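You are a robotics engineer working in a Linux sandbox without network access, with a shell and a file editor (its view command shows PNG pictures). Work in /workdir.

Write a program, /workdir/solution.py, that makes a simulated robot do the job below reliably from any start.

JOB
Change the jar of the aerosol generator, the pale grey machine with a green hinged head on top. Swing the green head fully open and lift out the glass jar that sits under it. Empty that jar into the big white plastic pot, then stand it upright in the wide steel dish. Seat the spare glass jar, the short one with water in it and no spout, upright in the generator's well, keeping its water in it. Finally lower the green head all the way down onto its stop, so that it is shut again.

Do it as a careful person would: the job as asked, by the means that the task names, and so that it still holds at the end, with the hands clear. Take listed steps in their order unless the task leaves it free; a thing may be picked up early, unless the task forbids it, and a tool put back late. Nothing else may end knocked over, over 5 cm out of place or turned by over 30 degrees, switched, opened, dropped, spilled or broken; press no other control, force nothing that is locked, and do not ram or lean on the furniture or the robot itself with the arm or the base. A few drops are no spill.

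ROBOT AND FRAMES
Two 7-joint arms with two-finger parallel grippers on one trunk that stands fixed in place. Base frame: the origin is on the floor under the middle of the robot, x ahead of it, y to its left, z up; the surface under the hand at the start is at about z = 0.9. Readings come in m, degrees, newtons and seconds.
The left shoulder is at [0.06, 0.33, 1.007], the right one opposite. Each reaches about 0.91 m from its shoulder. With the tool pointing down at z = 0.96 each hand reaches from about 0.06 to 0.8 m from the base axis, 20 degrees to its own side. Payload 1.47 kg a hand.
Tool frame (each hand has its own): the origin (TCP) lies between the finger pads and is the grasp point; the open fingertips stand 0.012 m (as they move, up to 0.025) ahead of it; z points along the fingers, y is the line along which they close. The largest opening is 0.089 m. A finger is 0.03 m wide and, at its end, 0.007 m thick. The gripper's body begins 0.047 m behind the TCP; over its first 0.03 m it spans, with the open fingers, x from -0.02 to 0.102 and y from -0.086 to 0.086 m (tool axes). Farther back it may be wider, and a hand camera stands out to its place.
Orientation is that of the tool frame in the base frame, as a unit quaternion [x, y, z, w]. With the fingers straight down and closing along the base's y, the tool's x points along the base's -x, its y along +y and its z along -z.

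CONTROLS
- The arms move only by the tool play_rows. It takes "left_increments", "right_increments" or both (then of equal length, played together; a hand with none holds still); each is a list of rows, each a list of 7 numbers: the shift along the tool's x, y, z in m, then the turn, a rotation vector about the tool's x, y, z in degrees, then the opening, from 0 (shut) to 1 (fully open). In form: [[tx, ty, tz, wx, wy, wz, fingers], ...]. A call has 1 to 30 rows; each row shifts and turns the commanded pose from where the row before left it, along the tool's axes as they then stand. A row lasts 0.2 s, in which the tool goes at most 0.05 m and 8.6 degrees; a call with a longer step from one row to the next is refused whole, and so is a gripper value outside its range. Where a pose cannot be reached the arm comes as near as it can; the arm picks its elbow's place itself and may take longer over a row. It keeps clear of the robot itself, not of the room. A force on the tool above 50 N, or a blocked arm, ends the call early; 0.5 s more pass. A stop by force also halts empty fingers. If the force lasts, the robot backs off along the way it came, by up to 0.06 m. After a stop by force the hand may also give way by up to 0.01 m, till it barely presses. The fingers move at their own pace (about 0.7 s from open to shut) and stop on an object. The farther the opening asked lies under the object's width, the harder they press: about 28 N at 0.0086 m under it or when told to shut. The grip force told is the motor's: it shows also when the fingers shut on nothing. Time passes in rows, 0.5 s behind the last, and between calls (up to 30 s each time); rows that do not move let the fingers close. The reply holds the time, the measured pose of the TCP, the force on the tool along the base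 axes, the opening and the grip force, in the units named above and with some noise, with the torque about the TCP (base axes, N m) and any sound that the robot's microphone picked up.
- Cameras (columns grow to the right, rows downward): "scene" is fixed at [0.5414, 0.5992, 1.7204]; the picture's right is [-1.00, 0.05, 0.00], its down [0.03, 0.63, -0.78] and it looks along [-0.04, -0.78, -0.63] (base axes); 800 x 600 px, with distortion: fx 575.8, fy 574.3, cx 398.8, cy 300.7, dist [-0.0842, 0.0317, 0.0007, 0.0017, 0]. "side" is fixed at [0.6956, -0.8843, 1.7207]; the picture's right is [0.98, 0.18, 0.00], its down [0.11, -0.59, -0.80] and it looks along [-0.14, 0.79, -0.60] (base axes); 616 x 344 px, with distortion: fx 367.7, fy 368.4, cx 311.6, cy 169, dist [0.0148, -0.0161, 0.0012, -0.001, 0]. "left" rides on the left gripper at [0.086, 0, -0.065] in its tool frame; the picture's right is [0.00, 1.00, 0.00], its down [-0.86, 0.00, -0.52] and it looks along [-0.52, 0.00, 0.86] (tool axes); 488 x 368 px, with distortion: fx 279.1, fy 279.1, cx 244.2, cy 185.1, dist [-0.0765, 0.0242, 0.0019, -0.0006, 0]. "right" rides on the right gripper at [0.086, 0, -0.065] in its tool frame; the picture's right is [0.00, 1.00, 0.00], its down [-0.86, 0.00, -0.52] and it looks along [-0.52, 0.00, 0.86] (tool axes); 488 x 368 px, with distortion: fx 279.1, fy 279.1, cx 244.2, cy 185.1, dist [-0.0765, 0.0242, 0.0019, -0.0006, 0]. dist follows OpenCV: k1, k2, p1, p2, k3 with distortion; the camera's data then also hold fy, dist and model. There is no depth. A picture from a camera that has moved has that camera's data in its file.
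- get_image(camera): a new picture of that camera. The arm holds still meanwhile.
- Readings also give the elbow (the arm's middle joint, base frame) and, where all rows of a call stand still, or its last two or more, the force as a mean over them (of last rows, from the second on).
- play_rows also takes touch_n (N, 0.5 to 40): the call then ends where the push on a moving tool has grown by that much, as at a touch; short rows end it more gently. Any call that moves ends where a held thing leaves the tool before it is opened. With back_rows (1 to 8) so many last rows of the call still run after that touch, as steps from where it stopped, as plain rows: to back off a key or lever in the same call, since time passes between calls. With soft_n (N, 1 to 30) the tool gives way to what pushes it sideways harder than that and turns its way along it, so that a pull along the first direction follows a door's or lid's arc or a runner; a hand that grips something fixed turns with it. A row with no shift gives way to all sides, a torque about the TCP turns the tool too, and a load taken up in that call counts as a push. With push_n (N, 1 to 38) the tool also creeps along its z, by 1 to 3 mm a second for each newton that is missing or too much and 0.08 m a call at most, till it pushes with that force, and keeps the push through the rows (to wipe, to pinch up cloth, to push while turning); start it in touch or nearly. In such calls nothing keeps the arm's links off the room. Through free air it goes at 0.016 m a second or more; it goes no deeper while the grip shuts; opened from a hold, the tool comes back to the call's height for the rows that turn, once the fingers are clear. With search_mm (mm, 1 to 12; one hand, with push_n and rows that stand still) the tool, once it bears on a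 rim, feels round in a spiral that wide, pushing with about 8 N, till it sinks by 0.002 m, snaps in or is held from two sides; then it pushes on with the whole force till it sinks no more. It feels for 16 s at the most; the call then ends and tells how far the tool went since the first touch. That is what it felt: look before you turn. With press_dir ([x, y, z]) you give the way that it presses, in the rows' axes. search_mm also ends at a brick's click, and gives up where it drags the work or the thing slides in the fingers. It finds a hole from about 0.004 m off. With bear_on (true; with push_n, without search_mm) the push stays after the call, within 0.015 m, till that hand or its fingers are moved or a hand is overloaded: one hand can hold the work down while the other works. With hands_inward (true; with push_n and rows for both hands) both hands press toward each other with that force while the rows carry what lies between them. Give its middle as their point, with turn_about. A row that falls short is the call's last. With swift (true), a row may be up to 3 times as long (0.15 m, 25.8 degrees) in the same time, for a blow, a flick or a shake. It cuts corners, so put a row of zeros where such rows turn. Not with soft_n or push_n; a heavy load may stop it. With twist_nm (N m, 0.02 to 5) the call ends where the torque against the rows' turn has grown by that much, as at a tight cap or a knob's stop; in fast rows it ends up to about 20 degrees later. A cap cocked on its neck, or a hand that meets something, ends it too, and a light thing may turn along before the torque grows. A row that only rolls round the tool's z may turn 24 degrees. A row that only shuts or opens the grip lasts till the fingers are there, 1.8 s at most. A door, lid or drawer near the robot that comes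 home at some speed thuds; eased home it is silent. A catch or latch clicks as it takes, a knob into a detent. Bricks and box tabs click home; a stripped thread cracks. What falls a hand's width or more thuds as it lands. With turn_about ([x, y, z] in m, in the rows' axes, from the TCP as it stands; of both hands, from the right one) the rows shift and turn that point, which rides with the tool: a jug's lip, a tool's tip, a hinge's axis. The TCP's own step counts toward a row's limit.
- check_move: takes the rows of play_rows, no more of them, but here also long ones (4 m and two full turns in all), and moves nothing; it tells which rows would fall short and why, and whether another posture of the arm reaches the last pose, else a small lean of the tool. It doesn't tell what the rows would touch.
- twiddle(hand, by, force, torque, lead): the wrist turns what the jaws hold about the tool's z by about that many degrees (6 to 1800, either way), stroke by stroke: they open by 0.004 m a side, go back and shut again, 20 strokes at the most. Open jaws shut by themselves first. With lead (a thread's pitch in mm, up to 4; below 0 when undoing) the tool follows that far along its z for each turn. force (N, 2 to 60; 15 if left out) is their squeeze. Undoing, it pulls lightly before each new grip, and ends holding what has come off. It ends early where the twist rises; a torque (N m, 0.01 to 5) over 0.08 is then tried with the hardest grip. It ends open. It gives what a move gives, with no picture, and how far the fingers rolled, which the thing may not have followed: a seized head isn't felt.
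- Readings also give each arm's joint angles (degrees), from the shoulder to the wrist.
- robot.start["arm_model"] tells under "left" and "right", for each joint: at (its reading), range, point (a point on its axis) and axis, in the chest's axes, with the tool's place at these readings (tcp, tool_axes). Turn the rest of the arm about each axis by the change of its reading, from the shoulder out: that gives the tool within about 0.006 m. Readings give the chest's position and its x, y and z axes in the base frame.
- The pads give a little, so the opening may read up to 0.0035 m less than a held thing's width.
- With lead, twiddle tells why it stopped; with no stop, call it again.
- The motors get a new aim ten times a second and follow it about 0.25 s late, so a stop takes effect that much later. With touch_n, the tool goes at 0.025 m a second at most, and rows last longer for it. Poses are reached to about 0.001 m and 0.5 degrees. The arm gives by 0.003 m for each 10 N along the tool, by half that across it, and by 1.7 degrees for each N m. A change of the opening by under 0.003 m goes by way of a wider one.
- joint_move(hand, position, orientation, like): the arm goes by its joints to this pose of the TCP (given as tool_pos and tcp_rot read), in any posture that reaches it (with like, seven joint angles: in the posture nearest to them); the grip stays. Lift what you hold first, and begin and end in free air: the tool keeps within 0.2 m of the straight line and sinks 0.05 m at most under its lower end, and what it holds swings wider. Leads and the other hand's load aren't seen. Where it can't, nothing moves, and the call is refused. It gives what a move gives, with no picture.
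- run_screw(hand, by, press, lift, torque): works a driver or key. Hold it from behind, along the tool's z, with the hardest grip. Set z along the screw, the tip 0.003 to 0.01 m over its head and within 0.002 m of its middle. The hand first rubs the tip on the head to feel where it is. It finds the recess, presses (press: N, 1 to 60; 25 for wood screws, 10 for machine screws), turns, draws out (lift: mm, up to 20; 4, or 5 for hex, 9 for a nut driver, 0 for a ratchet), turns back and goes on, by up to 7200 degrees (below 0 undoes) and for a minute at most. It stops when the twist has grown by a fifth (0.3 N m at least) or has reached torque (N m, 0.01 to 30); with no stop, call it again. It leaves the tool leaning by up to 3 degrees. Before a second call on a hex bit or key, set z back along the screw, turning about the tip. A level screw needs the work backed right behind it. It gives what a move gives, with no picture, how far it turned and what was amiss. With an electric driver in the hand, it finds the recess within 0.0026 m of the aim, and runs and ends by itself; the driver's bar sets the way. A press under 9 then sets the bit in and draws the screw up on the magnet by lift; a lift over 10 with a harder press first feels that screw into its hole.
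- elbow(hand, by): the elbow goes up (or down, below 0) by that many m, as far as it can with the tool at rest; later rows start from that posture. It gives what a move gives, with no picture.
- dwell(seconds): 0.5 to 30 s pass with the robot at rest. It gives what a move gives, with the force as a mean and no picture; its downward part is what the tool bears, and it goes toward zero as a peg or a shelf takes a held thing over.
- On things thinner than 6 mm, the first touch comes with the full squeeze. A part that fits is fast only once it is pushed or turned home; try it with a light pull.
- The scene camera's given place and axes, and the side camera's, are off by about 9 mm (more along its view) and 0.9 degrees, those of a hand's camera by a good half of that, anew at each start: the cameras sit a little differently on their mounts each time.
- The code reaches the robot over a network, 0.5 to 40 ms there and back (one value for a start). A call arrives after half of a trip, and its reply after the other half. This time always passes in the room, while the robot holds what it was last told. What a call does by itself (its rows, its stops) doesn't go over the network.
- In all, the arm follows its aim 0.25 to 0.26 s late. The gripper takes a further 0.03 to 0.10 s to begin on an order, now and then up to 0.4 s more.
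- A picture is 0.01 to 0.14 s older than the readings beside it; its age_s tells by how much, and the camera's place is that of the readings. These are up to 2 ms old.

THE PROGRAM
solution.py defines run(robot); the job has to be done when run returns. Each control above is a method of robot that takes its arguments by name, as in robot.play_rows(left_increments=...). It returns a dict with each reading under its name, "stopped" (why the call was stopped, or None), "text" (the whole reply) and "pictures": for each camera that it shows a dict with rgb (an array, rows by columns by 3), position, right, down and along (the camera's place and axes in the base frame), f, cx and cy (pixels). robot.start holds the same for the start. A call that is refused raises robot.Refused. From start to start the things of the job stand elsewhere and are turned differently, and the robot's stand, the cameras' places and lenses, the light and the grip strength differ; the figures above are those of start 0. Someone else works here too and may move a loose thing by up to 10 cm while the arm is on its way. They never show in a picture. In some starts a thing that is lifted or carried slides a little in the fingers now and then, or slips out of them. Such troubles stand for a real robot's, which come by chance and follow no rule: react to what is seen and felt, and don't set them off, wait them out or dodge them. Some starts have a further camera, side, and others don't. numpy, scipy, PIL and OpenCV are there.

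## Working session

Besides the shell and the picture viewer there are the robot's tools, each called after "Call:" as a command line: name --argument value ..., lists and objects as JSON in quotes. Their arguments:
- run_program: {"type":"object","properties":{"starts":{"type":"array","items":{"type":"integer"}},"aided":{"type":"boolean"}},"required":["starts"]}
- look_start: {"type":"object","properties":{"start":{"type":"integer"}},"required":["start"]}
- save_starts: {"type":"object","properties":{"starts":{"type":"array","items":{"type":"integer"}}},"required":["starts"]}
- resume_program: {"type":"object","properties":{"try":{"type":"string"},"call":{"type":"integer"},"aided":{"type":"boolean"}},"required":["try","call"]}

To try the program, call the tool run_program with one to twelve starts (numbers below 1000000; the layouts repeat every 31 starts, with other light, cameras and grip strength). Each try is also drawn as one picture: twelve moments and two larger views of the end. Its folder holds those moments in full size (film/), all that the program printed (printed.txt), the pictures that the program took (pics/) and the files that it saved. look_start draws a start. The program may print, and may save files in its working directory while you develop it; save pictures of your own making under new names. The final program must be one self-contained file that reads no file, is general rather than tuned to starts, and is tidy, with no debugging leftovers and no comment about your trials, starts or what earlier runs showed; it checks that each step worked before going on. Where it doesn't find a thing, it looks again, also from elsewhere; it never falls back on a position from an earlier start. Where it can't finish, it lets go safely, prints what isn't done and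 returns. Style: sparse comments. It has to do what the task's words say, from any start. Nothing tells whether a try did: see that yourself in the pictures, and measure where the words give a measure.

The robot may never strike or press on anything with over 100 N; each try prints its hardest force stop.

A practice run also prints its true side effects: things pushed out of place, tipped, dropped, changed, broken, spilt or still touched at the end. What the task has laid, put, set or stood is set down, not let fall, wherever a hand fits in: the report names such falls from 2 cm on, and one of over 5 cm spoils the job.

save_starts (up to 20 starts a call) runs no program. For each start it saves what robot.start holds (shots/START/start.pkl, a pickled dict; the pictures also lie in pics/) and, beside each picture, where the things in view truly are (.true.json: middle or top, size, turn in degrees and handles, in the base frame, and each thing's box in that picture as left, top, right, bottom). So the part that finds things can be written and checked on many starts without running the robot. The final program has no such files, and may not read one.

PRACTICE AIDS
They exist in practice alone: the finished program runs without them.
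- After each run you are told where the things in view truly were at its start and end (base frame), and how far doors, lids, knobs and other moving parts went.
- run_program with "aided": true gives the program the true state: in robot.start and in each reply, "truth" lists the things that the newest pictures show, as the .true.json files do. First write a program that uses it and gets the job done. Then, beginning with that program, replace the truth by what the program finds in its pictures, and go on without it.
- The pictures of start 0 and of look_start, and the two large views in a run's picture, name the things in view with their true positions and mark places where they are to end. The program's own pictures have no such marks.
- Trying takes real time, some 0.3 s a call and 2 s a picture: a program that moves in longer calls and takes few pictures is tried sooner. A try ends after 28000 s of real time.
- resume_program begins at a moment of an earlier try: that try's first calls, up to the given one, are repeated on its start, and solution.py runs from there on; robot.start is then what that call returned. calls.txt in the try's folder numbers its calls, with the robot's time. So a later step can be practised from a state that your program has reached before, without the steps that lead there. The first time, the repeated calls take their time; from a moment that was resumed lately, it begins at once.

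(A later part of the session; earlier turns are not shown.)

```bash
cd /workdir; cat src/a_core.py
```

```text
"""Changes the jar of the aerosol generator."""
from contextlib import suppress

import cv2
import numpy as np
from scipy import ndimage
from scipy.optimize import least_squares
from scipy.spatial.transform import Rotation

TABLE = 0.9
UP = np.array([0.0, 0.0, 1.0])
SIDES = ("left", "right")

JAR_R, JAR_H = 0.034, 0.079
WATER_R, WATER_LEVEL, JAR_FLOOR = 0.032, 0.021, 0.005
POT_R, POT_H = 0.061, 0.13
DISH_R, DISH_H, DISH_FLOOR = 0.074, 0.042, 0.014
OLD, SPARE, POT, DISH = "old jar", "spare jar", "pot", "dish"
SIZES = {OLD: (JAR_R, JAR_H), SPARE: (JAR_R, JAR_H), POT: (POT_R, POT_H), DISH: (DISH_R, DISH_H)}

# The generator's frame: origin in the middle of the well's floor, x toward the hinge.
WELL_H = 0.1
RING_R, RING_H = 0.0439, 0.0185
PIVOT = np.array([0.089, 0.0, 0.09])
PINCH = np.array([-0.064, 0.0, 0.094])
PLATE = np.array([[-0.0492, -0.0394, 0.0824], [0.0936, 0.0394, 0.1]])
PLATE_ROUNDING = 0.004
TAB_WIDTH = 0.036
HEAD_OPEN = 100.0

MAX_OPENING = 0.0886
GRIP_HEIGHT = 0.046
CARRY_Z = 1.075
CLEAR = 0.055


class Failure(Exception):
    pass


class Slipped(Exception):
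    pass


# ---------------------------------------------------------------- geometry

def vec(x, y, z):
    return np.stack(np.broadcast_arrays(x, y, z), -1).astype(float)


def heading(azimuth):
    a = np.radians(azimuth)
    return vec(np.cos(a), np.sin(a), 0.0)


def turn(axis, degrees):
    return Rotation.from_rotvec(np.asarray(axis) * np.radians(degrees)[..., None]).as_matrix()


def apply(rot, v):
    return (rot @ np.asarray(v)[..., None])[..., 0]


def facing(azimuth, pitch):
    """Tool axes with the fingers closing level and the camera on top; pitch is downward."""
    a, p = np.radians(azimuth), np.radians(pitch)
    x = vec(np.sin(p) * np.cos(a), np.sin(p) * np.sin(a), np.cos(p))
    z = vec(np.cos(p) * np.cos(a), np.cos(p) * np.sin(a), -np.sin(p))
    return np.stack([x, np.cross(z, x), z], -1)


def rotvec(rot):
    return Rotation.from_matrix(rot).as_rotvec()


def wrap(degrees):
    return (np.asarray(degrees) + 180.0) % 360.0 - 180.0


def tip_ahead(opening):
    """How far the fingertips stand ahead of the TCP; they swing on 55 mm links."""
    return np.sqrt(0.055 ** 2 - (0.0355 - (MAX_OPENING - opening) / 2) ** 2) - 0.030


def line(a, b):
    """The straight path between two poses, as a function on 0..1."""
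    spin = rotvec(np.swapaxes(a[1], -1, -2) @ b[1])
    return lambda t: (a[0] + (b[0] - a[0]) * t, a[1] @ Rotation.from_rotvec(spin * t).as_matrix())


def steps_for(path, step, degrees):
    poses = [path(t) for t in np.linspace(0, 1, 7)]
    most = 0.0
    for (p0, r0), (p1, r1) in zip(poses, poses[1:]):
        angle = np.linalg.norm(rotvec(np.swapaxes(r0, -1, -2) @ r1), axis=-1).max()
        most = max(most, np.linalg.norm(p1 - p0, axis=-1).max() / step, np.degrees(angle) / degrees)
    return max(1, int(np.ceil(6 * most)))


def above(foot, azimuth=0.0, back=0.0):
    return foot * [1, 1, 0] + UP * CARRY_Z - heading(azimuth) * back


def in_well(foot):
    return foot[2] > TABLE + WELL_H / 2


def pour_foot(pot, azimuth, aside):
    return pot + UP * (POT_H + 0.025) - heading(azimuth + aside) * (JAR_R + 0.012)


class Generator:
    def __init__(self, well, yaw, angle=0.0):
        self.well, self.yaw, self.angle = np.array(well, float), float(yaw), float(angle)
        self.axes = turn(UP, self.yaw)

    def door(self, azimuth):
        """Where a jar's foot passes on its way into or out of the well."""
        return above(self.well, self.yaw + wrap(azimuth - self.yaw) / 2, 0.12)

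    def point(self, local):
        return self.well + np.asarray(local) @ self.axes.T

    def head_point(self, local, angle):
        return self.point(PIVOT + (np.asarray(local) - PIVOT) @ turn([0, 1, 0], angle).T)

    def head_frame(self):
        return self.head_point([0, 0, 0], self.angle), self.axes @ turn([0, 1, 0], self.angle)

    def view_pose(self, angle):
        t = angle / HEAD_OPEN
        return self.point([-0.14 + 0.11 * t, 0, 0.17 + 0.065 * t]), facing(self.yaw, 24.0 - 21.0 * t)

    def pinch_pose(self, angle, back=0.0, tilt=12.0):
        """The fingertips on the tab's edges; the tab swivels between them as the head swings."""
        rot = facing(self.yaw, tilt * (1 - angle / HEAD_OPEN) - 5.0 * angle / HEAD_OPEN)
        depth = 0.004 - 0.001 * angle / HEAD_OPEN
        return self.head_point(PINCH, angle) + rot @ [0.009, 0, depth - tip_ahead(TAB_WIDTH) - back], rot

    def swing(self, start, end):
        return lambda t: self.pinch_pose(start + (end - start) * t)

    def press_pose(self, stop, gap):
        """Shut fingertips `gap` off the head where it lies on a stop, on the side that pushes it there."""
        if stop == HEAD_OPEN:
            rot, edge = facing(self.yaw, -5.0), self.head_point([-0.042, 0, 0.083 - gap], stop)
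        else:
            rot, edge = facing(self.yaw, 25.0), self.head_point([-0.06, 0, 0.098 + gap], stop)
        return edge + rot @ [0.015, 0, -tip_ahead(0.0)], rot


class Grasp:
    """A jar in the fingers: the tool's pitch with the jar upright, and the TCP from the jar's foot."""

    def __init__(self, pitch, ahead=-0.003, height=GRIP_HEIGHT, level=WATER_LEVEL, rim=JAR_H):
        self.pitch, self.ahead, self.height, self.level, self.rim = pitch, ahead, height, level, rim

    def pose(self, foot, azimuth, back=0.0):
        rot = facing(azimuth, self.pitch)
        return foot + heading(azimuth) * self.ahead + UP * self.height - rot[..., 2] * back, rot

    def carry(self, foot0, azimuth0, foot1, azimuth1):
        return lambda t: self.pose(foot0 + (foot1 - foot0) * t, azimuth0 + wrap(azimuth1 - azimuth0) * t)

    def pouring(self, pot, azimuth, aside, tilt):
        """The jar tipped about its lip over the pot, `aside` degrees off the way the hand points."""
        way = heading(azimuth + aside)
        lip = pot + UP * (POT_H + max(JAR_H * np.cos(np.radians(tilt)) + 0.025, 0.05)) - way * 0.012
        p, rot = self.pose(lip - UP * JAR_H - way * JAR_R, azimuth)
        tip = turn(np.cross(UP, way), tilt)
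        return lip + apply(tip, p - lip), tip @ rot


# ---------------------------------------------------------------- arm model and planning

# Balls round the links: link, middle from the shoulder with all joints at zero, radius. Offsets count both ways.
LINK_BALLS = np.array([[link, x, s * y, z, r] for link, x, y, z, r in (
    (0, 0, 0, -0.2, 0.06), (0, 0, 0, -0.1, 0.056), (1, 0, 0, 0, 0.062),
    (2, 0, 0.06, 0, 0.058), (2, 0, 0.07, 0.06, 0.05), (2, 0, 0.035, 0.125, 0.058), (2, 0, 0, 0.19, 0.056),
    (3, 0.02, 0, 0.25, 0.06), (3, 0.052, 0, 0.293, 0.058),
    (4, 0.052, 0.06, 0.293, 0.052), (4, 0.03, 0.065, 0.35, 0.048), (4, -0.01, 0.03, 0.41, 0.055),
    (4, -0.025, 0, 0.45, 0.052),
    (5, -0.025, 0, 0.52, 0.05), (5, -0.025, 0.04, 0.58, 0.042), (5, -0.025, 0.04, 0.635, 0.047),
    (6, -0.025, 0, 0.635, 0.05), (6, -0.065, 0, 0.635, 0.046), (6, -0.101, 0, 0.625, 0.046),
    (6, -0.101, 0, 0.68, 0.045)) for s in ((1, -1) if y else (1,))])
# Balls round the hand in the tool frame.
HAND_BALLS = np.array(
    [[0, 0, -0.16, 0.047], [0.092, 0, -0.076, 0.02], [0.06, 0, -0.105, 0.016], [-0.044, 0, -0.102, 0.022]]
    + [[0, s * y, z, r] for s in (1, -1) for y, z, r in (
        (0.02, -0.108, 0.038), (0.064, -0.062, 0.022), (0.026, -0.068, 0.021),
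        (0.056, -0.03, 0.016), (0.046, -0.002, 0.014))])
MAST_BALLS = np.array([[-0.08, 0, z, 0.04] for z in np.arange(0.8, 1.5, 0.06)] + [[-0.07, 0, 1.56, 0.12]])


class Arm:
    """Kinematics for many postures at once (rows of q, in radians)."""

    def __init__(self, start, side):
        model = start["arm_model"][side]
        chest_axes = np.array(start["chest axes"]).T
        chest = np.array(start["chest position"])
        self.zero = np.radians(model["at"])
        self.low, self.high = np.radians(model["range"]).T
        self.points = np.array(model["point"]) @ chest_axes.T + chest
        axes = np.array(model["axis"]) @ chest_axes.T
        self.axes = axes / np.linalg.norm(axes, axis=1)[:, None]
        self.cross = np.array([np.cross(np.eye(3), a) for a in self.axes])
        self.tcp = chest_axes @ model["tcp"] + chest
        self.tool = Rotation.from_matrix(chest_axes @ np.array(model["tool_axes"]).T).as_matrix()
        self.shoulder = self.points[1]
        self.link = np.r_[LINK_BALLS[:, 0].astype(int), [7] * len(HAND_BALLS)]
        self.radii = np.r_[LINK_BALLS[:, 4], HAND_BALLS[:, 3]]
        rots, shifts = self.frames(np.zeros((1, 7)))
        links = LINK_BALLS[:, 0].astype(int)
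        middles = LINK_BALLS[:, 1:4] + self.shoulder - shifts[0, links]
        self.middles = np.r_[apply(np.swapaxes(rots[0, links], 1, 2), middles),
                             self.tcp + HAND_BALLS[:, :3] @ self.tool.T]

    def frames(self, q):
        rots, shifts = [np.broadcast_to(np.eye(3), (len(q), 3, 3))], [np.zeros((len(q), 3))]
        for i, k in enumerate(self.cross):
            a = (q[:, i] - self.zero[i])[:, None, None]
            rots.append(rots[-1] @ (np.eye(3) + np.sin(a) * k + (1 - np.cos(a)) * (k @ k)))
            shifts.append(shifts[-1] + (rots[-2] - rots[-1]) @ self.points[i])
        return np.stack(rots, 1), np.stack(shifts, 1)

    def pose(self, q):
        rots, shifts = self.frames(q)
        return rots[:, 7] @ self.tcp + shifts[:, 7], rots[:, 7] @ self.tool

    def balls(self, q):
        rots, shifts = self.frames(q)
        return np.einsum("nbij,bj->nbi", rots[:, self.link], self.middles) + shifts[:, self.link]

    def rates(self, q):
        """The tool's pose, how each joint moves it, and how each joint lifts the elbow."""
        rots, shifts = self.frames(q)
        p = rots[:, 7] @ self.tcp + shifts[:, 7]
        axes = np.einsum("nbij,bj->nbi", rots[:, :7], self.axes)
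        points = np.einsum("nbij,bj->nbi", rots[:, :7], self.points) + shifts[:, :7]
        lift = np.cross(axes, points[:, 3:4] - points)[..., 2] * (np.arange(7) < 3)
        return (p, rots[:, 7] @ self.tool), np.concatenate([np.cross(axes, p[:, None] - points), axes], 2), lift

    @staticmethod
    def least_change(rates, motion):
        square = np.swapaxes(rates, 1, 2) @ rates + 1e-5 * np.eye(6)
        return (rates @ np.linalg.solve(square, motion[..., None]))[..., 0]

    def toward(self, q, pose, rounds=2):
        """Least-change steps to a pose, as the robot takes them; gives the postures and their misses."""
        for k in range(rounds + 1):
            (p, rot), rates, _ = self.rates(q)
            error = np.c_[pose[0] - p, rotvec(pose[1] @ np.swapaxes(rot, 1, 2))]
            if k == rounds:
                return q, np.linalg.norm(error * [1, 1, 1, 0.2, 0.2, 0.2], axis=1)
            dq = self.least_change(rates, error)
            q = np.clip(q + dq / np.maximum(1.0, np.abs(dq).max(1, keepdims=True) / 0.6), self.low, self.high)

    def raising(self, q):
        """The postures on the elbow's way up, with the tool at rest; it stops just short of the top."""
        pose, postures, heights = self.pose(q), [], []
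        for _ in range(11):
            rots, shifts = self.frames(q)
            postures.append(q)
            heights.append(rots[:, 3, 2] @ self.points[3] + shifts[:, 3, 2])
            _, rates, lift = self.rates(q)
            way = lift - self.least_change(rates, np.einsum("nj,njk->nk", lift, rates))
            q = self.toward(q + 0.25 * way / (np.linalg.norm(way, axis=1, keepdims=True) + 1e-9), pose, 1)[0]
        left = np.max(heights, 0) - heights
        last = np.argmax(left < 0.0035, 0) * (left[0] > 0.005)
        return [np.array(postures)[last * k // 3, np.arange(len(q))] for k in (1, 2, 3)]


def box_distance(points, low, high):
    d = np.maximum(np.asarray(low) - points, points - np.asarray(high))
    return np.linalg.norm(np.maximum(d, 0), axis=-1) + np.minimum(d.max(-1), 0)


class Room:
    """What the arms have to keep clear of."""
    CELL = 0.01
    CORNER = np.array([0.1, -0.9, TABLE])
    SHAPE = (90, 180, 45)

    def __init__(self):
        self.generator = None
        self.feet = {}
        self.clutter = None

    @classmethod
    def cells(cls):
        x, y = (np.indices(cls.SHAPE[:2]) + 0.5) * cls.CELL
        return cls.CORNER + vec(x, y, 0.0)

    def set_clutter(self, heights):
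        free = (np.arange(self.SHAPE[2]) + 0.5) * self.CELL > heights[..., None]
        self.clutter = (ndimage.distance_transform_edt(free) * self.CELL - 0.002).astype(np.float32)

    def distance(self, points, ignore=()):
        d = box_distance(points, [0.14, -2, 0], [2, 2, TABLE])
        if self.clutter is None:
            d = np.minimum(d, box_distance(points, [0.22, -2, 0], [2, 2, TABLE + 0.15]))
            d = np.minimum(d, 0.68 - points[..., 0])
        else:
            cells = (points - self.CORNER) / self.CELL - 0.5
            outside = np.linalg.norm(cells - np.clip(cells, 0, np.array(self.SHAPE) - 1), axis=-1) * self.CELL
            field = ndimage.map_coordinates(self.clutter, np.moveaxis(cells, -1, 0), order=1, mode="nearest")
            d = np.minimum(d, field + outside)
        if self.generator is None:
            return np.minimum(d, 0.45 - points[..., 0] + np.maximum(0.35 - np.abs(points[..., 1]), 0))
        local = (points - self.generator.well) @ self.generator.axes
        boxes = [([-0.09, -0.09, -0.1], [0.115, 0.09, 0.0]),  # body
                 ([0.055, -0.05, 0.0], [0.115, 0.05, 0.11]),  # hinge post
                 ([0.045, -2, 0.37], [1, 2, 1]),  # shelf
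                 ([0.2, -2, -1], [1, 2, 1]),  # wall
                 ([-0.28, 0.7, -1], [1, 2, 1])]  # tall apparatus at the bench's far end
        for low, high in boxes:
            d = np.minimum(d, box_distance(local, low, high))
        if "head" not in ignore:
            local = PIVOT + (local - PIVOT) @ turn([0, 1, 0], self.generator.angle)
            d = np.minimum(d, box_distance(local, [-0.078, -0.042, 0.08], [0.095, 0.042, 0.125]))
            d = np.minimum(d, box_distance(local, [0.011, -0.005, 0.014], [0.021, 0.005, 0.08]))  # dip tube
        for name, foot in self.feet.items():
            if name not in ignore:
                radius, height = SIZES[name]
                side = np.linalg.norm(points[..., :2] - foot[:2], axis=-1) - radius
                top = points[..., 2] - foot[2] - height
                d = np.minimum(d, np.hypot(np.maximum(side, 0), np.maximum(top, 0))
                               + np.minimum(np.maximum(side, top), 0))
        return d


class Plans:
    """Candidate ways of doing a move, each followed through the arm model and given a cost."""
    TOO_COSTLY = 8.0

    def __init__(self, arm, room, others, q, **choices):
        self.arm, self.room, self.others = arm, room, others
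        self.q = q
        self.choices = choices
        self.worst = np.zeros((len(q), 4))
        self.extra = np.zeros(len(q))

    def __getitem__(self, name):
        return self.choices[name]

    def cost(self):
        return ((self.worst ** 2) @ [4.0, 2.0, 2.0, 1.0] + self.extra
                + self.TOO_COSTLY * (self.worst[:, :3].max(1) >= 1))

    def select(self, index):
        self.q, self.worst, self.extra = self.q[index], self.worst[index], self.extra[index]
        self.choices = {name: values[index] for name, values in self.choices.items()}

    def keep(self, count):
        self.select(np.argsort(self.cost())[:count])

    def branch(self, count):
        self.select(np.arange(count) % len(self.q))
        return count

    def best(self):
        cost = self.cost()
        k = int(np.argmin(cost))
        choices = {name: values[k] for name, values in self.choices.items()}
        return dict(choices, cost=cost[k], worst=self.worst[k], q=self.q[k])

    def crowding(self, q, ignore=(), loaded=False):
        """Nearness to the room, to the robot itself and to the joints' ends; 1 means touching."""
        arm = self.arm
        balls, radii, link = arm.balls(q), arm.radii, arm.link
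        if loaded:
            balls = np.concatenate([balls, balls[:, [-1, -6]].mean(1, keepdims=True)], 1)
            radii, link = np.r_[radii, 0.05], np.r_[link, 7]
        moving = link >= 2
        moving[len(arm.link):] = loaded == "clear"
        gaps = self.room.distance(balls[:, moving], ignore) - radii[moving]
        room = (1 - gaps / np.where(link[moving] == 7, 0.02, 0.045)).max(1)

        def gap(a, ra, b, rb):
            square = (a ** 2).sum(-1)[..., None] + (b ** 2).sum(-1)[..., None, :] - 2 * a @ np.swapaxes(b, -1, -2)
            return (np.sqrt(np.maximum(square, 0)) - ra[:, None] - rb).min((1, 2))

        own = np.minimum(gap(balls[:, link >= 5], radii[link >= 5], balls[:, link <= 2], radii[link <= 2]),
                         gap(balls[:, link == 7], radii[link == 7], balls[:, link == 3], radii[link == 3]))
        own = np.minimum(own, gap(balls[:, link >= 3], radii[link >= 3], self.others[:, :3], self.others[:, 3]) - 0.022)
        wrist = gap(balls[:, link == 7][:, 1:], radii[link == 7][1:], balls[:, link == 5], radii[link == 5])
        ends = np.degrees(np.minimum(q - arm.low, arm.high - q)).min(1)
        if self.room.clutter is None:
            # Turned far out, the shoulder's bulge sweeps the bench's edge, where something may stand.
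            ends = np.minimum(ends, 70 + np.degrees(q[:, 0]))
        return np.c_[room, np.maximum(1 - (own - 0.01) / 0.05, 1 - wrist / 0.03), 1 - (ends - 3) / 22].clip(0)

    def check(self, allowed=0.0, **context):
        crowding = self.crowding(self.q, **context)
        self.worst[:, :3] = np.maximum(self.worst[:, :3], np.where(crowding > allowed, crowding, 0))

    def raise_elbow(self, **context):
        start = self.q
        for self.q in self.arm.raising(start):
            self.check(**context)
        self.extra += 0.03 * np.linalg.norm(self.q - start, axis=1)

    def follow(self, path, stride=1.0, leaving=False, **context):
        """With `leaving`, nearness that is there already isn't counted while it fades."""
        allowed = self.crowding(self.q[:1], **context) + 0.02 if leaving else 0.0
        count = steps_for(path, 0.03 * stride, 7.0 * stride)
        last = path(0.0)
        for t in np.linspace(0, 1, count + 1)[1:]:
            pose = path(t)
            q, miss = self.arm.toward(self.q, pose)
            if np.mean(miss > 0.001) > 0.2:
                q, miss = self.arm.toward(q, pose, 3)
            moved = np.linalg.norm(q - self.q, axis=1)
            size = (np.linalg.norm(pose[0] - last[0], axis=-1) / 0.2 + 0.02
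                    + np.linalg.norm(rotvec(np.swapaxes(last[1], -1, -2) @ pose[1]), axis=-1))
            self.q, last = q, pose
            self.extra += 0.015 * moved + np.where(miss > 0.002, self.TOO_COSTLY, 0)
            self.worst[:, 3] = np.maximum(self.worst[:, 3], (moved / size - 2.5) / 5)
            self.check(allowed * (t < 1), **context)
```

```bash
cd /workdir; cat src/b1_view.py src/b2_fit.py
```

```text
# ---------------------------------------------------------------- pictures

GLASS_TINT = 0.02


class View:
    """A picture with the lens distortion taken out. `mount` corrects the camera's place and is shared."""
    BORDER = 24

    def __init__(self, camera, picture, mount, hand=None):
        self.camera, self.mount = camera, mount
        self.given = (np.array(picture["position"], float), Rotation.from_matrix(
            np.c_[picture["right"], picture["down"], picture["along"]]).as_matrix())
        fx, fy = picture["f"], picture.get("fy", picture["f"])
        lens = np.array([[fx, 0, picture["cx"]], [0, fy, picture["cy"]], [0, 0, 1]])
        self.lens = lens + [[0, 0, self.BORDER], [0, 0, self.BORDER], [0, 0, 0]]
        height, width = picture["rgb"].shape[:2]
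        u, v = cv2.initUndistortRectifyMap(lens, np.array(picture.get("dist", [0.0] * 5), float), None, self.lens,
                                           (width + 2 * self.BORDER, height + 2 * self.BORDER), cv2.CV_32FC1)
        self.rgb = cv2.remap(picture["rgb"].astype(np.float32), u, v, cv2.INTER_CUBIC, borderMode=cv2.BORDER_REPLICATE)
        self.rgb = self.rgb.clip(0, 255)
        self.framed = ((u > 2) & (u < width - 3) & (v > 2) & (v < height - 3)).astype(np.uint8)
        self.valid = self.framed.copy()
        if hand:
            self.mask_fingers(*hand)
        self.hand, self.fields, self.blurs = hand, {}, {}

    def pose(self, mount=None):
        mount = self.mount if mount is None else mount
        p, rot = self.given
        return p + rot @ mount[:3], rot @ Rotation.from_rotvec(mount[3:]).as_matrix()

    def project(self, points, mount=None):
        p, rot = self.pose(mount)
        image = (points - p) @ (self.lens @ rot.T).T
        return image[..., :2] / np.maximum(image[..., 2:], 1e-3)

    def rays(self, pixels, mount=None):
        p, rot = self.pose(mount)
        ways = np.c_[pixels, np.ones(len(pixels))] @ (rot @ np.linalg.inv(self.lens)).T
        return p, ways / np.linalg.norm(ways, axis=1, keepdims=True)

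    def at_height(self, pixels, z):
        p, ways = self.rays(pixels)
        return p + ways * (z - p[2]) / np.minimum(ways[:, 2:], -1e-3)

    def mask_fingers(self, pose, opening):
        inner, tip = opening / 2 - 0.004, tip_ahead(opening) + 0.006
        for sign in (1, -1):
            corners = [[x, sign * y, z] for x in (-0.02, 0.02) for y, z in (
                (inner, tip), (inner + 0.016, tip), (inner + 0.036, -0.045), (inner - 0.004, -0.045))]
            outline = cv2.convexHull(self.project(pose[0] + corners @ pose[1].T).astype(np.int32))
            cv2.fillConvexPoly(self.valid, outline, 0)

    def mask_balls(self, balls):
        p, rot = self.pose()
        for ball, pixel, depth in zip(balls, self.project(balls[:, :3]), (balls[:, :3] - p) @ rot[:, 2]):
            if depth > 0.15:
                cv2.circle(self.valid, pixel.astype(int).tolist(), int(self.lens[0, 0] * ball[3] / depth), 0, -1)

    def field(self, name):
        if name not in self.fields:
            self.fields[name] = getattr(self, "_" + name)()
        return self.fields[name]

    def _dark(self):
        return -np.sqrt(self.rgb.mean(2) / np.percentile(self.rgb.mean(2), 90))

    def _balanced(self):
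        grey = self.rgb.mean(2)
        low, high = np.percentile(grey[self.valid > 0], [55, 92])
        return self.rgb / np.median(self.rgb[(grey >= low) & (grey <= high) & (self.valid > 0)], 0).clip(1)

    def _green(self):
        """The blue-green of the generator's head."""
        r, g, b = np.moveaxis(self.field("balanced"), 2, 0)
        return (np.minimum(g, b) - r - np.maximum(b - g, 0)).clip(0)

    def _tint(self):
        """The faint blue-green of the jars' glass and of water."""
        return cv2.GaussianBlur(self.field("balanced") @ np.float32([-1, 0.5, 0.5]), (0, 0), 1.0)

    def _glare(self):
        return cv2.dilate((self.rgb.max(2) > 251).astype(np.float32), np.ones((3, 3)))

    def _grain(self):
        """Which way the edges run, as cosine and sine of twice their angle; faint and strong edges count alike."""
        grey = cv2.GaussianBlur(self.field("dark"), (0, 0), 0.8)
        gx, gy = (cv2.Sobel(grey, cv2.CV_32F, k, 1 - k, scale=0.125) for k in (1, 0))
        square = gx ** 2 + gy ** 2
        floor = (3 * np.median(np.sqrt(square))) ** 2
        crest = square / (cv2.dilate(square, np.ones((5, 5))) + floor)
        return np.dstack([gx ** 2 - gy ** 2, 2 * gx * gy]) * (crest / (square + 1e-12))[..., None]

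    def _bare(self):
        """Wide stretches of plain, pale surface: nothing stands in front of these."""
        grey = self.blurred("dark", 0.8)
        slope = np.hypot(*(cv2.Sobel(grey, cv2.CV_32F, k, 1 - k, scale=0.125) for k in (1, 0)))
        colour = cv2.GaussianBlur(self.field("balanced"), (0, 0), 1.5)
        plain = (slope < 0.006) & (np.ptp(colour, axis=2) < 0.09) & (colour.mean(2) > 0.6) & (self.valid > 0)
        plain = cv2.morphologyEx(plain.astype(np.uint8), cv2.MORPH_OPEN, np.ones((5, 5)))
        _, labels, stats, _ = cv2.connectedComponentsWithStats(plain, connectivity=4)
        return cv2.erode(plain * (stats[:, cv2.CC_STAT_AREA] > 0.03 * plain.size)[labels], np.ones((3, 3)))

    def blurred(self, name, sigma):
        if self.blurs.get(name, [None])[0] != sigma:
            self.blurs[name] = sigma, cv2.GaussianBlur(self.field(name), (0, 0), sigma)
        return self.blurs[name][1]

    def sample(self, image, pixels):
        flat = np.ascontiguousarray(pixels, np.float32).reshape(-1, 2)
        rows = np.resize(flat, (len(flat) // 1024 + 1, 1024, 2))
        values = cv2.remap(image, rows, None, cv2.INTER_LINEAR).reshape(-1, *image.shape[2:])
        return values[:len(flat)].reshape(pixels.shape[:-1] + image.shape[2:])

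    def across(self, curve):
        """A curve's pixels and its outward normals in the picture."""
        p, rot = self.pose()
        matrix = (self.lens @ rot.T).astype(np.float32)
        image = (curve.reshape(-1, 3).astype(np.float32) @ matrix.T).reshape(curve.shape)
        point = image[..., 0, :] - matrix @ p.astype(np.float32)
        pixels = point[..., :2] / np.maximum(point[..., 2:], 1e-3)
        (ax, ay), (ox, oy) = ([image[..., k, i] - pixels[..., i] * image[..., k, 2] for i in (0, 1)] for k in (1, 2))
        scale = np.sign(ay * ox - ax * oy) / (np.hypot(ax, ay) + 1e-9)
        return pixels, np.stack([ay * scale, -ax * scale], -1)

    def edge_along(self, curve, blur):
        """How well the picture's edges follow a curve, and where the curve is in view."""
        pixels, normals = self.across(curve)
        grain = self.sample(self.blurred("grain", blur), pixels)
        x, y = normals[..., 0], normals[..., 1]
        along = grain[..., 0] * (x * x - y * y) + grain[..., 1] * 2 * x * y
        return along * np.hypot(1, blur / 1.2), self.shows(pixels)

    def glass_inside(self, curve, blur):
        """How well a curve has glass or water on its inner side, and where the curve is in view."""
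        pixels, normals = self.across(curve)
        tint, width = self.blurred("tint", blur / 2), 1.0 + blur
        step = (self.sample(tint, pixels - normals * width) - self.sample(tint, pixels + normals * width)) / GLASS_TINT
        clear = self.sample(self.blurred("glare", width), pixels) < 0.15
        return np.tanh(step) * np.exp(-(step / 5) ** 2) * clear, self.shows(pixels) * clear

    def shows(self, pixels):
        return self.sample(self.valid, pixels)

    def snap(self, name, curve, reach, least):
        """Where, across the curve, a field drops outward most steeply: pixels, normals and which were found."""
        pixels, normals = self.across(curve)
        offsets = np.arange(-reach - 1.5, reach + 1.6, 0.5)
        lines = pixels[:, None] + normals[:, None] * offsets[:, None]
        drop = -ndimage.gaussian_filter1d(self.sample(self.field(name), lines), 2.0, order=1, mode="nearest") * 2
        k = np.argmax((drop * np.exp(-0.5 * (offsets / (1.2 * reach)) ** 2))[:, 2:-2], 1) + 2
        a, b, c = (drop[np.arange(len(k)), k + i] for i in (-1, 0, 1))
        shift = offsets[k] + 0.25 * np.clip((c - a) / np.maximum(2 * b - a - c, 1e-9), -2, 2)
        return pixels + normals * shift[:, None], normals, (b > least) & (np.abs(shift) < reach)

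    def _features(self):
        """Small details: their pixels and their looks. Strip by strip, as the whole would take much memory."""
        grey = cv2.resize(-235 * self.field("dark"), None, fx=2, fy=2, interpolation=cv2.INTER_CUBIC)
        mask = cv2.resize(cv2.erode(self.valid, np.ones((9, 9))), grey.shape[::-1])
        sift, found = cv2.SIFT_create(0, 3, 0.015, 10, 1.6, enable_precise_upscale=True), []
        for top in range(0, len(grey) - 96, 192):
            strip, inner = grey[top:top + 288].clip(0, 255).astype(np.uint8), mask[top:top + 288].copy()
            inner[:48] = inner[240:] = 0
            points, looks = sift.detectAndCompute(strip, inner)
            found += [np.r_[p.response, p.pt[0], p.pt[1] + top, looks[k]] for k, p in enumerate(points)]
        found = np.array(sorted(found, key=lambda row: -row[0])[:1200], np.float32).reshape(-1, 131)
        return found[:, 1:3] / 2 - 0.25, found[:, 3:]


# A curve is an array of [point, tangent, outward direction] along it.
def segment(a, b, outward, count=8):
    a, b = np.asarray(a, float), np.asarray(b, float)
    points = a + (b - a) * (np.arange(count)[:, None] + 0.5) / count
    return np.stack(np.broadcast_arrays(points, (b - a) / np.linalg.norm(b - a), outward), 1)


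def circle(radius, height, count=48):
    angles = np.arange(count) * 360.0 / count
    return np.stack([heading(angles) * radius + UP * height, heading(angles + 90), heading(angles)], 1)


def placed(curve, origin, axes=np.eye(3)):
    curve = curve @ np.swapaxes(axes, -1, -2)[..., None, :, :]
    return curve + np.asarray(origin)[..., None, None, :] * [[1], [0], [0]]


def softened(errors):
    """Residuals that give little weight to outliers."""
    return np.sign(errors) * np.sqrt(np.log1p(errors ** 2))


# Edges of a finger from the middle of its pad's tip: start, end, outward direction.
FINGER_EDGES = np.array([
    [0.015, 0.003, -0.002, 0.015, 0.0065, -0.002, 0, 0, 1],
    [0.01, 0.0, -0.0018, -0.012, 0.0, -0.0018, 0, 0, 1],
    [-0.0145, 0.0, -0.004, -0.0145, 0.0, -0.028, -1, 0, 0],
    [0.015, 0.0075, -0.004, 0.015, 0.0075, -0.014, 0, 1, 0],
    [0.015, 0.0085, -0.02, 0.015, 0.0085, -0.036, 0, 1, 0]])


def finger_outline(pose, opening):
    edges = np.concatenate([segment(*edge.reshape(3, 3), 4) for edge in FINGER_EDGES])
    edges = placed(edges, [0, opening / 2, tip_ahead(opening)])
    return placed(np.r_[edges, edges * [1, -1, 1]], *pose)


def matches(a, b):
    (pa, la), (pb, lb) = a.field("features"), b.field("features")
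    if min(len(pa), len(pb)) < 2:
        return np.zeros((0, 2)), np.zeros((0, 2))
    pairs = [m for m, n in cv2.BFMatcher().knnMatch(la, lb, k=2) if m.distance < 0.78 * n.distance]
    return pa[[m.queryIdx for m in pairs]], pb[[m.trainIdx for m in pairs]]


def calibrate(views, mounts):
    """Finds how the cameras sit: rays to the same detail have to meet, and the fingers have to show where they are."""
    cameras = list(mounts)
    spread = np.ravel([[0.005] * 3 + [0.006] * 3 if c in SIDES else [0.008] * 3 + [0.012] * 3 for c in cameras])

    def mount(x, view):
        return x.reshape(-1, 6)[cameras.index(view.camera)]

    def misses(x, a, b, pa, pb):
        (oa, ra), (ob, rb) = a.rays(pa, mount(x, a)), b.rays(pb, mount(x, b))
        na, nb = np.cross(oa - ob, rb), np.cross(oa - ob, ra)
        return (na * ra).sum(1) / np.sqrt((na ** 2).sum(1) / a.lens[0, 0] ** 2 + (nb ** 2).sum(1) / b.lens[0, 0] ** 2)

    pairs = [(a, b, *matches(a, b)) for k, a in enumerate(views) for b in views[:k]
             if np.linalg.norm(a.given[0] - b.given[0]) > 0.04]
    x = np.ravel([mounts[c] for c in cameras])
    for gate, scale, reach in ((25.0, 4.0, 0), (6.0, 1.2, 14), (2.0, 0.5, 5), (2.0, 0.4, 2.5)):
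        near = [(a, b, pa[k], pb[k]) for a, b, pa, pb in pairs for k in [np.abs(misses(x, a, b, pa, pb)) < gate]
                if k.sum() > 3]
        fingers = [(view, curve[:, 0], *view.snap("dark", curve, reach, 0.03)) for view in views
                   if view.hand and reach for curve in [finger_outline(*view.hand)]]

        def errors(x):
            off = [misses(x, *pair) / scale for pair in near]
            off += [((view.project(points, mount(x, view)) - pixels) * normals).sum(1)[found] / (2 * scale)
                    for view, points, pixels, normals, found in fingers]
            return np.r_[softened(np.concatenate(off + [[]])), x / spread]

        x = least_squares(errors, x, x_scale=spread, max_nfev=10).x
        for camera, values in zip(cameras, x.reshape(-1, 6)):
            mounts[camera][:] = values


# ---------------------------------------------------------------- shapes and their fits

GLASS_R, GLASS_H = 0.0335, 0.078
RIMS = {POT: ((0.0595, 0.13), (0.056, 0.012)), DISH: ((0.075, 0.04), (0.063, 0.012))}


def cylinder_outline(foot, axes, radius, height, eye, count=48):
    """The outline of cylinders as seen from `eye`: the far part of the top, the near part of the foot, the sides."""
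    local = apply(np.swapaxes(axes, -1, -2), eye - foot)
    bearing = np.degrees(np.arctan2(local[..., 1:2], local[..., :1]))
    half = np.degrees(np.arccos(np.minimum(radius / np.hypot(local[..., :1], local[..., 1:2]), 1)))
    around = (np.arange(count) + 0.5) * 360.0 / count - 180.0
    out = heading(bearing + around)
    arcs = np.stack([out * radius + UP * height * (np.abs(around) > half)[..., None], np.cross(UP, out), out], -2)
    ups = (np.arange(count // 8) + 0.5) / (count // 8)
    out = heading(bearing + half * np.repeat([1, -1], len(ups)))
    sides = np.stack(np.broadcast_arrays(out * radius + UP * height * np.tile(ups, 2)[:, None], UP, out), -2)
    return placed(np.concatenate([arcs, sides], -3), foot, axes)


def plate_outline(eye):
    """Edges of the head's plate between a face turned to `eye` and one turned away, in the head's frame."""
    edges = []
    for along in range(3):
        i, j = (along + 1) % 3, (along + 2) % 3
        for a, b in ((0, 0), (0, 1), (1, 0), (1, 1)):
            ends, out = PLATE.copy(), np.zeros(3)
            ends[:, i], ends[:, j], out[i], out[j] = PLATE[a, i], PLATE[b, j], 2 * a - 1, 2 * b - 1
            turned = ((eye - ends[0]) * out)[[i, j]]
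            if turned.prod() < 0:
                ends -= out * PLATE_ROUNDING * (1 - np.hypot(*turned) / np.abs(turned).sum())
                ends[:, along] += [0.004, -0.004]
                edges.append(segment(*ends, out, (16, 12, 1)[along]))
    return np.concatenate(edges)


def leaning(lean):
    """Axes of jars whose tops lean by these degrees toward x and y."""
    return Rotation.from_rotvec(np.radians(vec(-lean[..., 1], lean[..., 0], 0.0)).reshape(-1, 3)).as_matrix().reshape(
        lean.shape[:-1] + (3, 3))


def pooled(results, doubt):
    """The mean support over all that is in view; `doubt` is a share of a picture counted as showing nothing."""
    return (sum((support * seen).mean(-1) for support, seen in results)
            / (sum(seen.mean(-1) for _, seen in results) + doubt))


def support(name, views, feet, slack, axes=np.eye(3), water=WATER_LEVEL):
    """How well the pictures bear out a thing at each of these places, give or take `slack` (about 0 to 1)."""
    count = 24 if slack > 0.003 else 48
    feet = feet + (UP - axes[..., 2]) * GRIP_HEIGHT
    results = []
    for view in views:
        eye = view.pose()[0]
        pixels = slack * view.lens[0, 0] / np.median(np.linalg.norm(feet + UP * 0.04 - eye, axis=-1))
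        blur = float(np.clip(np.round(pixels * 2) / 2, 1.0, 8.0))
        if name in RIMS:
            results += [view.edge_along(placed(circle(*rim, count), feet), blur) for rim in RIMS[name]]
            if name == POT:
                results.append(view.edge_along(cylinder_outline(feet, axes, POT_R, POT_H, eye, count), blur))
        else:
            results.append(view.glass_inside(cylinder_outline(feet, axes, GLASS_R, GLASS_H, eye, count), blur))
            if water is not None:
                surface = feet + axes[..., 2] * np.asarray(water)[..., None]
                results.append(view.glass_inside(placed(circle(WATER_R, 0, count), surface), blur))
    return pooled(results, 0.25 * len(results) / np.sqrt(len(views)))


def candidates(name, views, middle, reach, rng, count=4, **look):
    """The places within `reach` of `middle`, at its height, where the thing shows best: (support, foot), best first."""
    x, y = np.meshgrid(*(np.arange(-r, r + 0.004, 0.008) for r in reach), indexing="ij")
    places = middle + vec(x, y, 0.0)
    coarse = np.concatenate([support(name, views, part, 0.004, **look)
                             for part in np.array_split(places, 1 + x.size // 1500)])
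    peaks = np.where(coarse == ndimage.maximum_filter(coarse, 7), coarse, -1).ravel()
    found = [(0.0, place) for place in places.reshape(-1, 3)[np.argsort(-peaks)[:count]]]
    for slack in (0.0025, 0.001):
        for k, (_, place) in enumerate(found):
            shift, score = climb(lambda s: support(name, views, place + vec(*s.T, 0.0), slack, **look),
                                 [0, 0], [1.5 * slack] * 2, rng, 3, 40)
            found[k] = score, place + vec(*shift, 0.0)
    return sorted(found, key=lambda item: -item[0])


def fit_leaning(name, views, foot, rng, water):
    """A jar near `foot` that may stand tilted on something: (support, foot, axes)."""
    x = np.r_[foot, 0.0, 0.0]
    for slack, spread in ((0.003, [0.005, 0.005, 0.005, 8, 8]), (0.001, [0.0015, 0.0015, 0.0015, 2, 2])):
        x, score = climb(lambda s: support(name, views, s[:, :3], slack, leaning(s[:, 3:]), water), x, spread, rng)
    return score, x[:3], leaning(x[3:])


def climb(score, start, spread, rng, rounds=7, count=200):
    """Random search for the best score, narrowing round the best samples."""
    best, mean, root = np.array(start, float), np.array(start, float), np.diag(spread)
    for _ in range(rounds):
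        samples = np.r_[[best], mean + rng.normal(size=(count, len(mean))) @ root.T]
        scores = score(samples)
        order = np.argsort(-scores)[:count // 8]
        best, mean = samples[order[0]], samples[order].mean(0)
        scatter = np.cov(samples[order].T) + 0.1 * root @ root.T
        root = np.linalg.cholesky(scatter + 1e-14 * np.eye(len(mean)))
    return best, scores.max()


def fit_generator(views, gen, spread, reaches):
    """Fits the head's plate and the well's ring to the edges near them.

    `spread` is how sure x, y, z, yaw and angle are beforehand. Also gives how many points of each lie on an edge."""
    def frames(x):
        g = Generator(x[:3], *x[3:])
        return g.head_frame(), (g.well, g.axes)

    start = np.r_[gen.well, gen.yaw, gen.angle]
    x = start
    for reach in reaches:
        nudged = [frames(x + step) for step in np.diag(spread) * 0.01]
        rows, offsets, parts = [], [], []
        for view in views:
            for part, (origin, axes) in enumerate(frames(x)):
                eye = (view.pose()[0] - origin) @ axes
                local = cylinder_outline(np.zeros(3), np.eye(3), RING_R, RING_H, eye) if part else plate_outline(eye)
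                curve = placed(local, origin, axes)
                pixels, normals, found = view.snap("dark" if part else "green", curve, reach, 0.02)
                found &= view.shows(pixels) > 0
                if part:
                    found &= view.sample(view.blurred("green", 2.0), pixels) < 0.04
                here = view.project(curve[:, 0])
                rates = [((view.project(placed(local, *n[part])[:, 0]) - here) * normals).sum(1) for n in nudged]
                rows.append(np.transpose(rates)[found] * 100)
                offsets.append(((pixels - here) * normals).sum(1)[found])
                parts += [part] * found.sum()
        rows, offsets, change = np.concatenate(rows), np.concatenate(offsets), np.zeros(5)
        for scale in np.geomspace(reach, max(0.6, reach / 6), 6):
            weighted = rows.T / (scale ** 2 + (rows @ change - offsets) ** 2)
            change = np.linalg.solve(weighted @ rows + np.eye(5), weighted @ offsets - (x - start) / spread)
        x = x + change * spread
    return Generator(x[:3], *x[3:]), np.bincount(np.int_(parts), np.abs(rows @ change - offsets) < 1.2, 2)


def spot_head(view):
    """The shut head as the patch of its colour that is nearest its size: its middle, and how well the size fits."""
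    colour = cv2.GaussianBlur(view.field("balanced"), (0, 0), 1.0)
    mask = (view.blurred("green", 1.0) > 0.4 * colour.max(2) + 0.02) & (view.valid > 0)
    size = np.prod(np.ptp(PLATE, axis=0)[:2])
    best = None, 0.0
    for contour in cv2.findContours(mask.astype(np.uint8), cv2.RETR_EXTERNAL, cv2.CHAIN_APPROX_NONE)[0]:
        points = view.at_height(contour[:, 0], TABLE + WELL_H + PLATE[:, 2].mean())[:, :2].astype(np.float32)
        middle, sides, _ = cv2.minAreaRect(points)
        ratio = cv2.contourArea(points) / (1.2 * size)
        fit = min(ratio, 1 / (ratio + 1e-9)) * (max(sides) < 0.22)
        if fit > best[1]:
            best = np.array(middle), fit
    return best


def head_angle(view, gen):
    """Roughly how far the head is open."""
    green, scores = view.blurred("green", 2.0), []
    angles = np.arange(0.0, HEAD_OPEN + 1)
    for angle in angles:
        origin, axes = Generator(gen.well, gen.yaw, angle).head_frame()
        pixels, normals = view.across(placed(plate_outline((view.pose()[0] - origin) @ axes), origin, axes))
        scores.append(np.sum(view.sample(green, pixels - 3 * normals) - view.sample(green, pixels + 3 * normals)))
    return angles[np.argmax(scores)]


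def fit_held(view, pose, grasp, rng, standing):
    """The grasp as the jar's rim and water line show it, and how well each of the two shows.

    While the jar is still standing its height is known, and the water's level is measured instead."""
    azimuth = np.degrees(np.arctan2(pose[1][0, 1], -pose[1][1, 1]))
    forward, across = heading(azimuth), heading(azimuth + 90)
    tilt = np.degrees(np.arctan2(-pose[1][:, 2] @ UP, pose[1][:, 2] @ forward)) - grasp.pitch
    start = np.array([grasp.ahead, grasp.height, tilt, 0.0, grasp.level, grasp.rim])

    def parts(x, blur):
        axes = turn(across, x[:, 2])
        feet = pose[0] - apply(axes, x[:, :1] * forward + x[:, 1:2] * UP) + x[:, 3:4] * across
        rim = placed(circle(JAR_R, 0, 64), feet + axes[..., 2] * x[:, 5:6], axes)
        water = placed(circle(WATER_R, 0, 48), feet + axes[..., 2] * x[:, 4:5])
        return [pooled([(view.glass_inside(curve, blur)[0] + 0.5 * view.edge_along(curve, blur)[0],
                         view.sample(view.framed, view.across(curve)[0]))], 0.05) for curve in (rim, water)]

    def search(origin, spread, blur):
        def score(steps):
            x = origin + steps * spread
            rim, water = parts(x, blur)
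            return (rim + water * (1.0 if grasp.level > JAR_FLOOR else 0.35)
                    - 0.12 * (1 - 1 / (1 + ((x[:, 2] - tilt) / 4) ** 2)) - (x[:, 3] / 0.006) ** 2)
        steps, best = climb(score, np.zeros(6), np.ones(6), rng, 6, 300)
        return best, origin + steps * spread

    if standing:
        free, guesses = np.array([1, 0, 0, 1, 1, 1]), [(0.0, [0.003, 0, 0, 0.001, 0.004, 0.002])]
    else:
        free = np.array([1, 1, 1, 1, 0, 0])
        guesses = [(0.0, [0.003, 0.003, 2, 0.0005, 0, 0]), (0.008, [0.005, 0.008, 7, 0.0005, 0, 0]),
                   (0.024, [0.005, 0.008, 4, 0.0005, 0, 0])]
    rough = [search(start + [0, slide, 0, 0, 0, 0], spread, 4.0)[1] for slide, spread in guesses]
    _, x = max((search(x, free * [0.0007, 0.001, 1, 0.0004, 0.0015, 0.001], 1.0) for x in rough), key=lambda r: r[0])
    return Grasp(grasp.pitch + tilt - x[2], *x[[0, 1, 4, 5]]), *(part[0] for part in parts(x[None], 1.0))


def level_slice(views, z, step, shape):
    """The pictures laid on a level plane: how well their edges agree there, and in how many it shows bare."""
    grain, seen, bare = (np.zeros(shape + extra, np.float32) for extra in ((2,), (), ()))
    for view in views:
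        p, rot = view.pose()
        if p[2] < z + 0.06:
            continue
        plane = view.lens @ rot.T @ np.c_[[0, step, 0], [step, 0, 0], vec(*Room.CORNER[:2] + step / 2, z) - p]
        ahead = plane[2, 0] * np.arange(shape[1]) + plane[2, 1] * np.arange(shape[0])[:, None] + plane[2, 2] > 0
        grey, plain = (cv2.warpPerspective(image, plane, shape[::-1], flags=cv2.INTER_LINEAR | cv2.WARP_INVERSE_MAP,
                                           borderValue=outside)
                       for image, outside in ((np.where(view.valid, view.blurred("dark", 0.7), np.nan), np.nan),
                                              (view.field("bare"), 0)))
        gx, gy = (cv2.Sobel(grey, cv2.CV_32F, k, 1 - k, scale=0.125) for k in (1, 0))
        known = np.isfinite(gx + gy) & ahead
        gx[~known] = gy[~known] = 0
        square = gx ** 2 + gy ** 2 + 0.012 ** 2
        grain += np.dstack([(gx ** 2 - gy ** 2) / square, 2 * gx * gy / square])
        seen += known
        bare += plain * ahead * (1.0 if view.hand else 0.5)
    return cv2.GaussianBlur(np.hypot(*np.moveaxis(grain, 2, 0)) / (seen + 1), (0, 0), 1.2) * (seen >= 4), bare


def clutter_heights(views, gen, feet):
    """How high other things than those of the job stand on each cell of the table."""
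    fine = 4
    step, shape = Room.CELL / fine, (Room.SHAPE[0] * fine, Room.SHAPE[1] * fine)
    on_table = level_slice(views, TABLE, step, shape)[1] >= 2
    hidden, highest_edge, highest_hidden = np.ones(shape, bool), np.zeros(shape), np.zeros(shape)
    for height in np.arange(0.0175, 0.33, 0.005):
        agreement, bare = level_slice(views, TABLE + height, step, shape)
        hidden &= bare < 1
        highest_hidden[hidden] = height
        highest_edge[hidden & (agreement > 0.42 + max(height - 0.13, 0) * 1.5)] = height
    highest_edge[:np.argmax(on_table.mean(1) > 0.2) + round(0.03 / step)] = 0

    edges, hull = (np.percentile(heights.reshape(Room.SHAPE[0], fine, Room.SHAPE[1], fine), 70, axis=(1, 3))
                   for heights in (highest_edge, highest_hidden))
    for name, foot in feet.items():
        near = np.linalg.norm((Room.cells() - foot)[..., :2], axis=2) - SIZES[name][0]
        edges[near < (0.03 if name in RIMS else 0.014)] = hull[near < 0.014] = 0
    edges = ndimage.maximum_filter(np.minimum(edges, ndimage.rank_filter(edges, -4, 5)), 3)
    # Thin things show few edges toward the back of the bench, so there all that may hide something counts.
    x, y, _ = np.moveaxis((Room.cells() - gen.well) @ gen.axes, 2, 0)
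    heights = np.minimum(hull, np.maximum(edges, np.interp(x, [-0.12, -0.09, -0.03, 0.0], [0, 0.15, 0.15, 0.33])))
    return np.where((np.abs(y) < 0.16) & (x > -0.2), np.minimum(heights, 0.085), heights)
```

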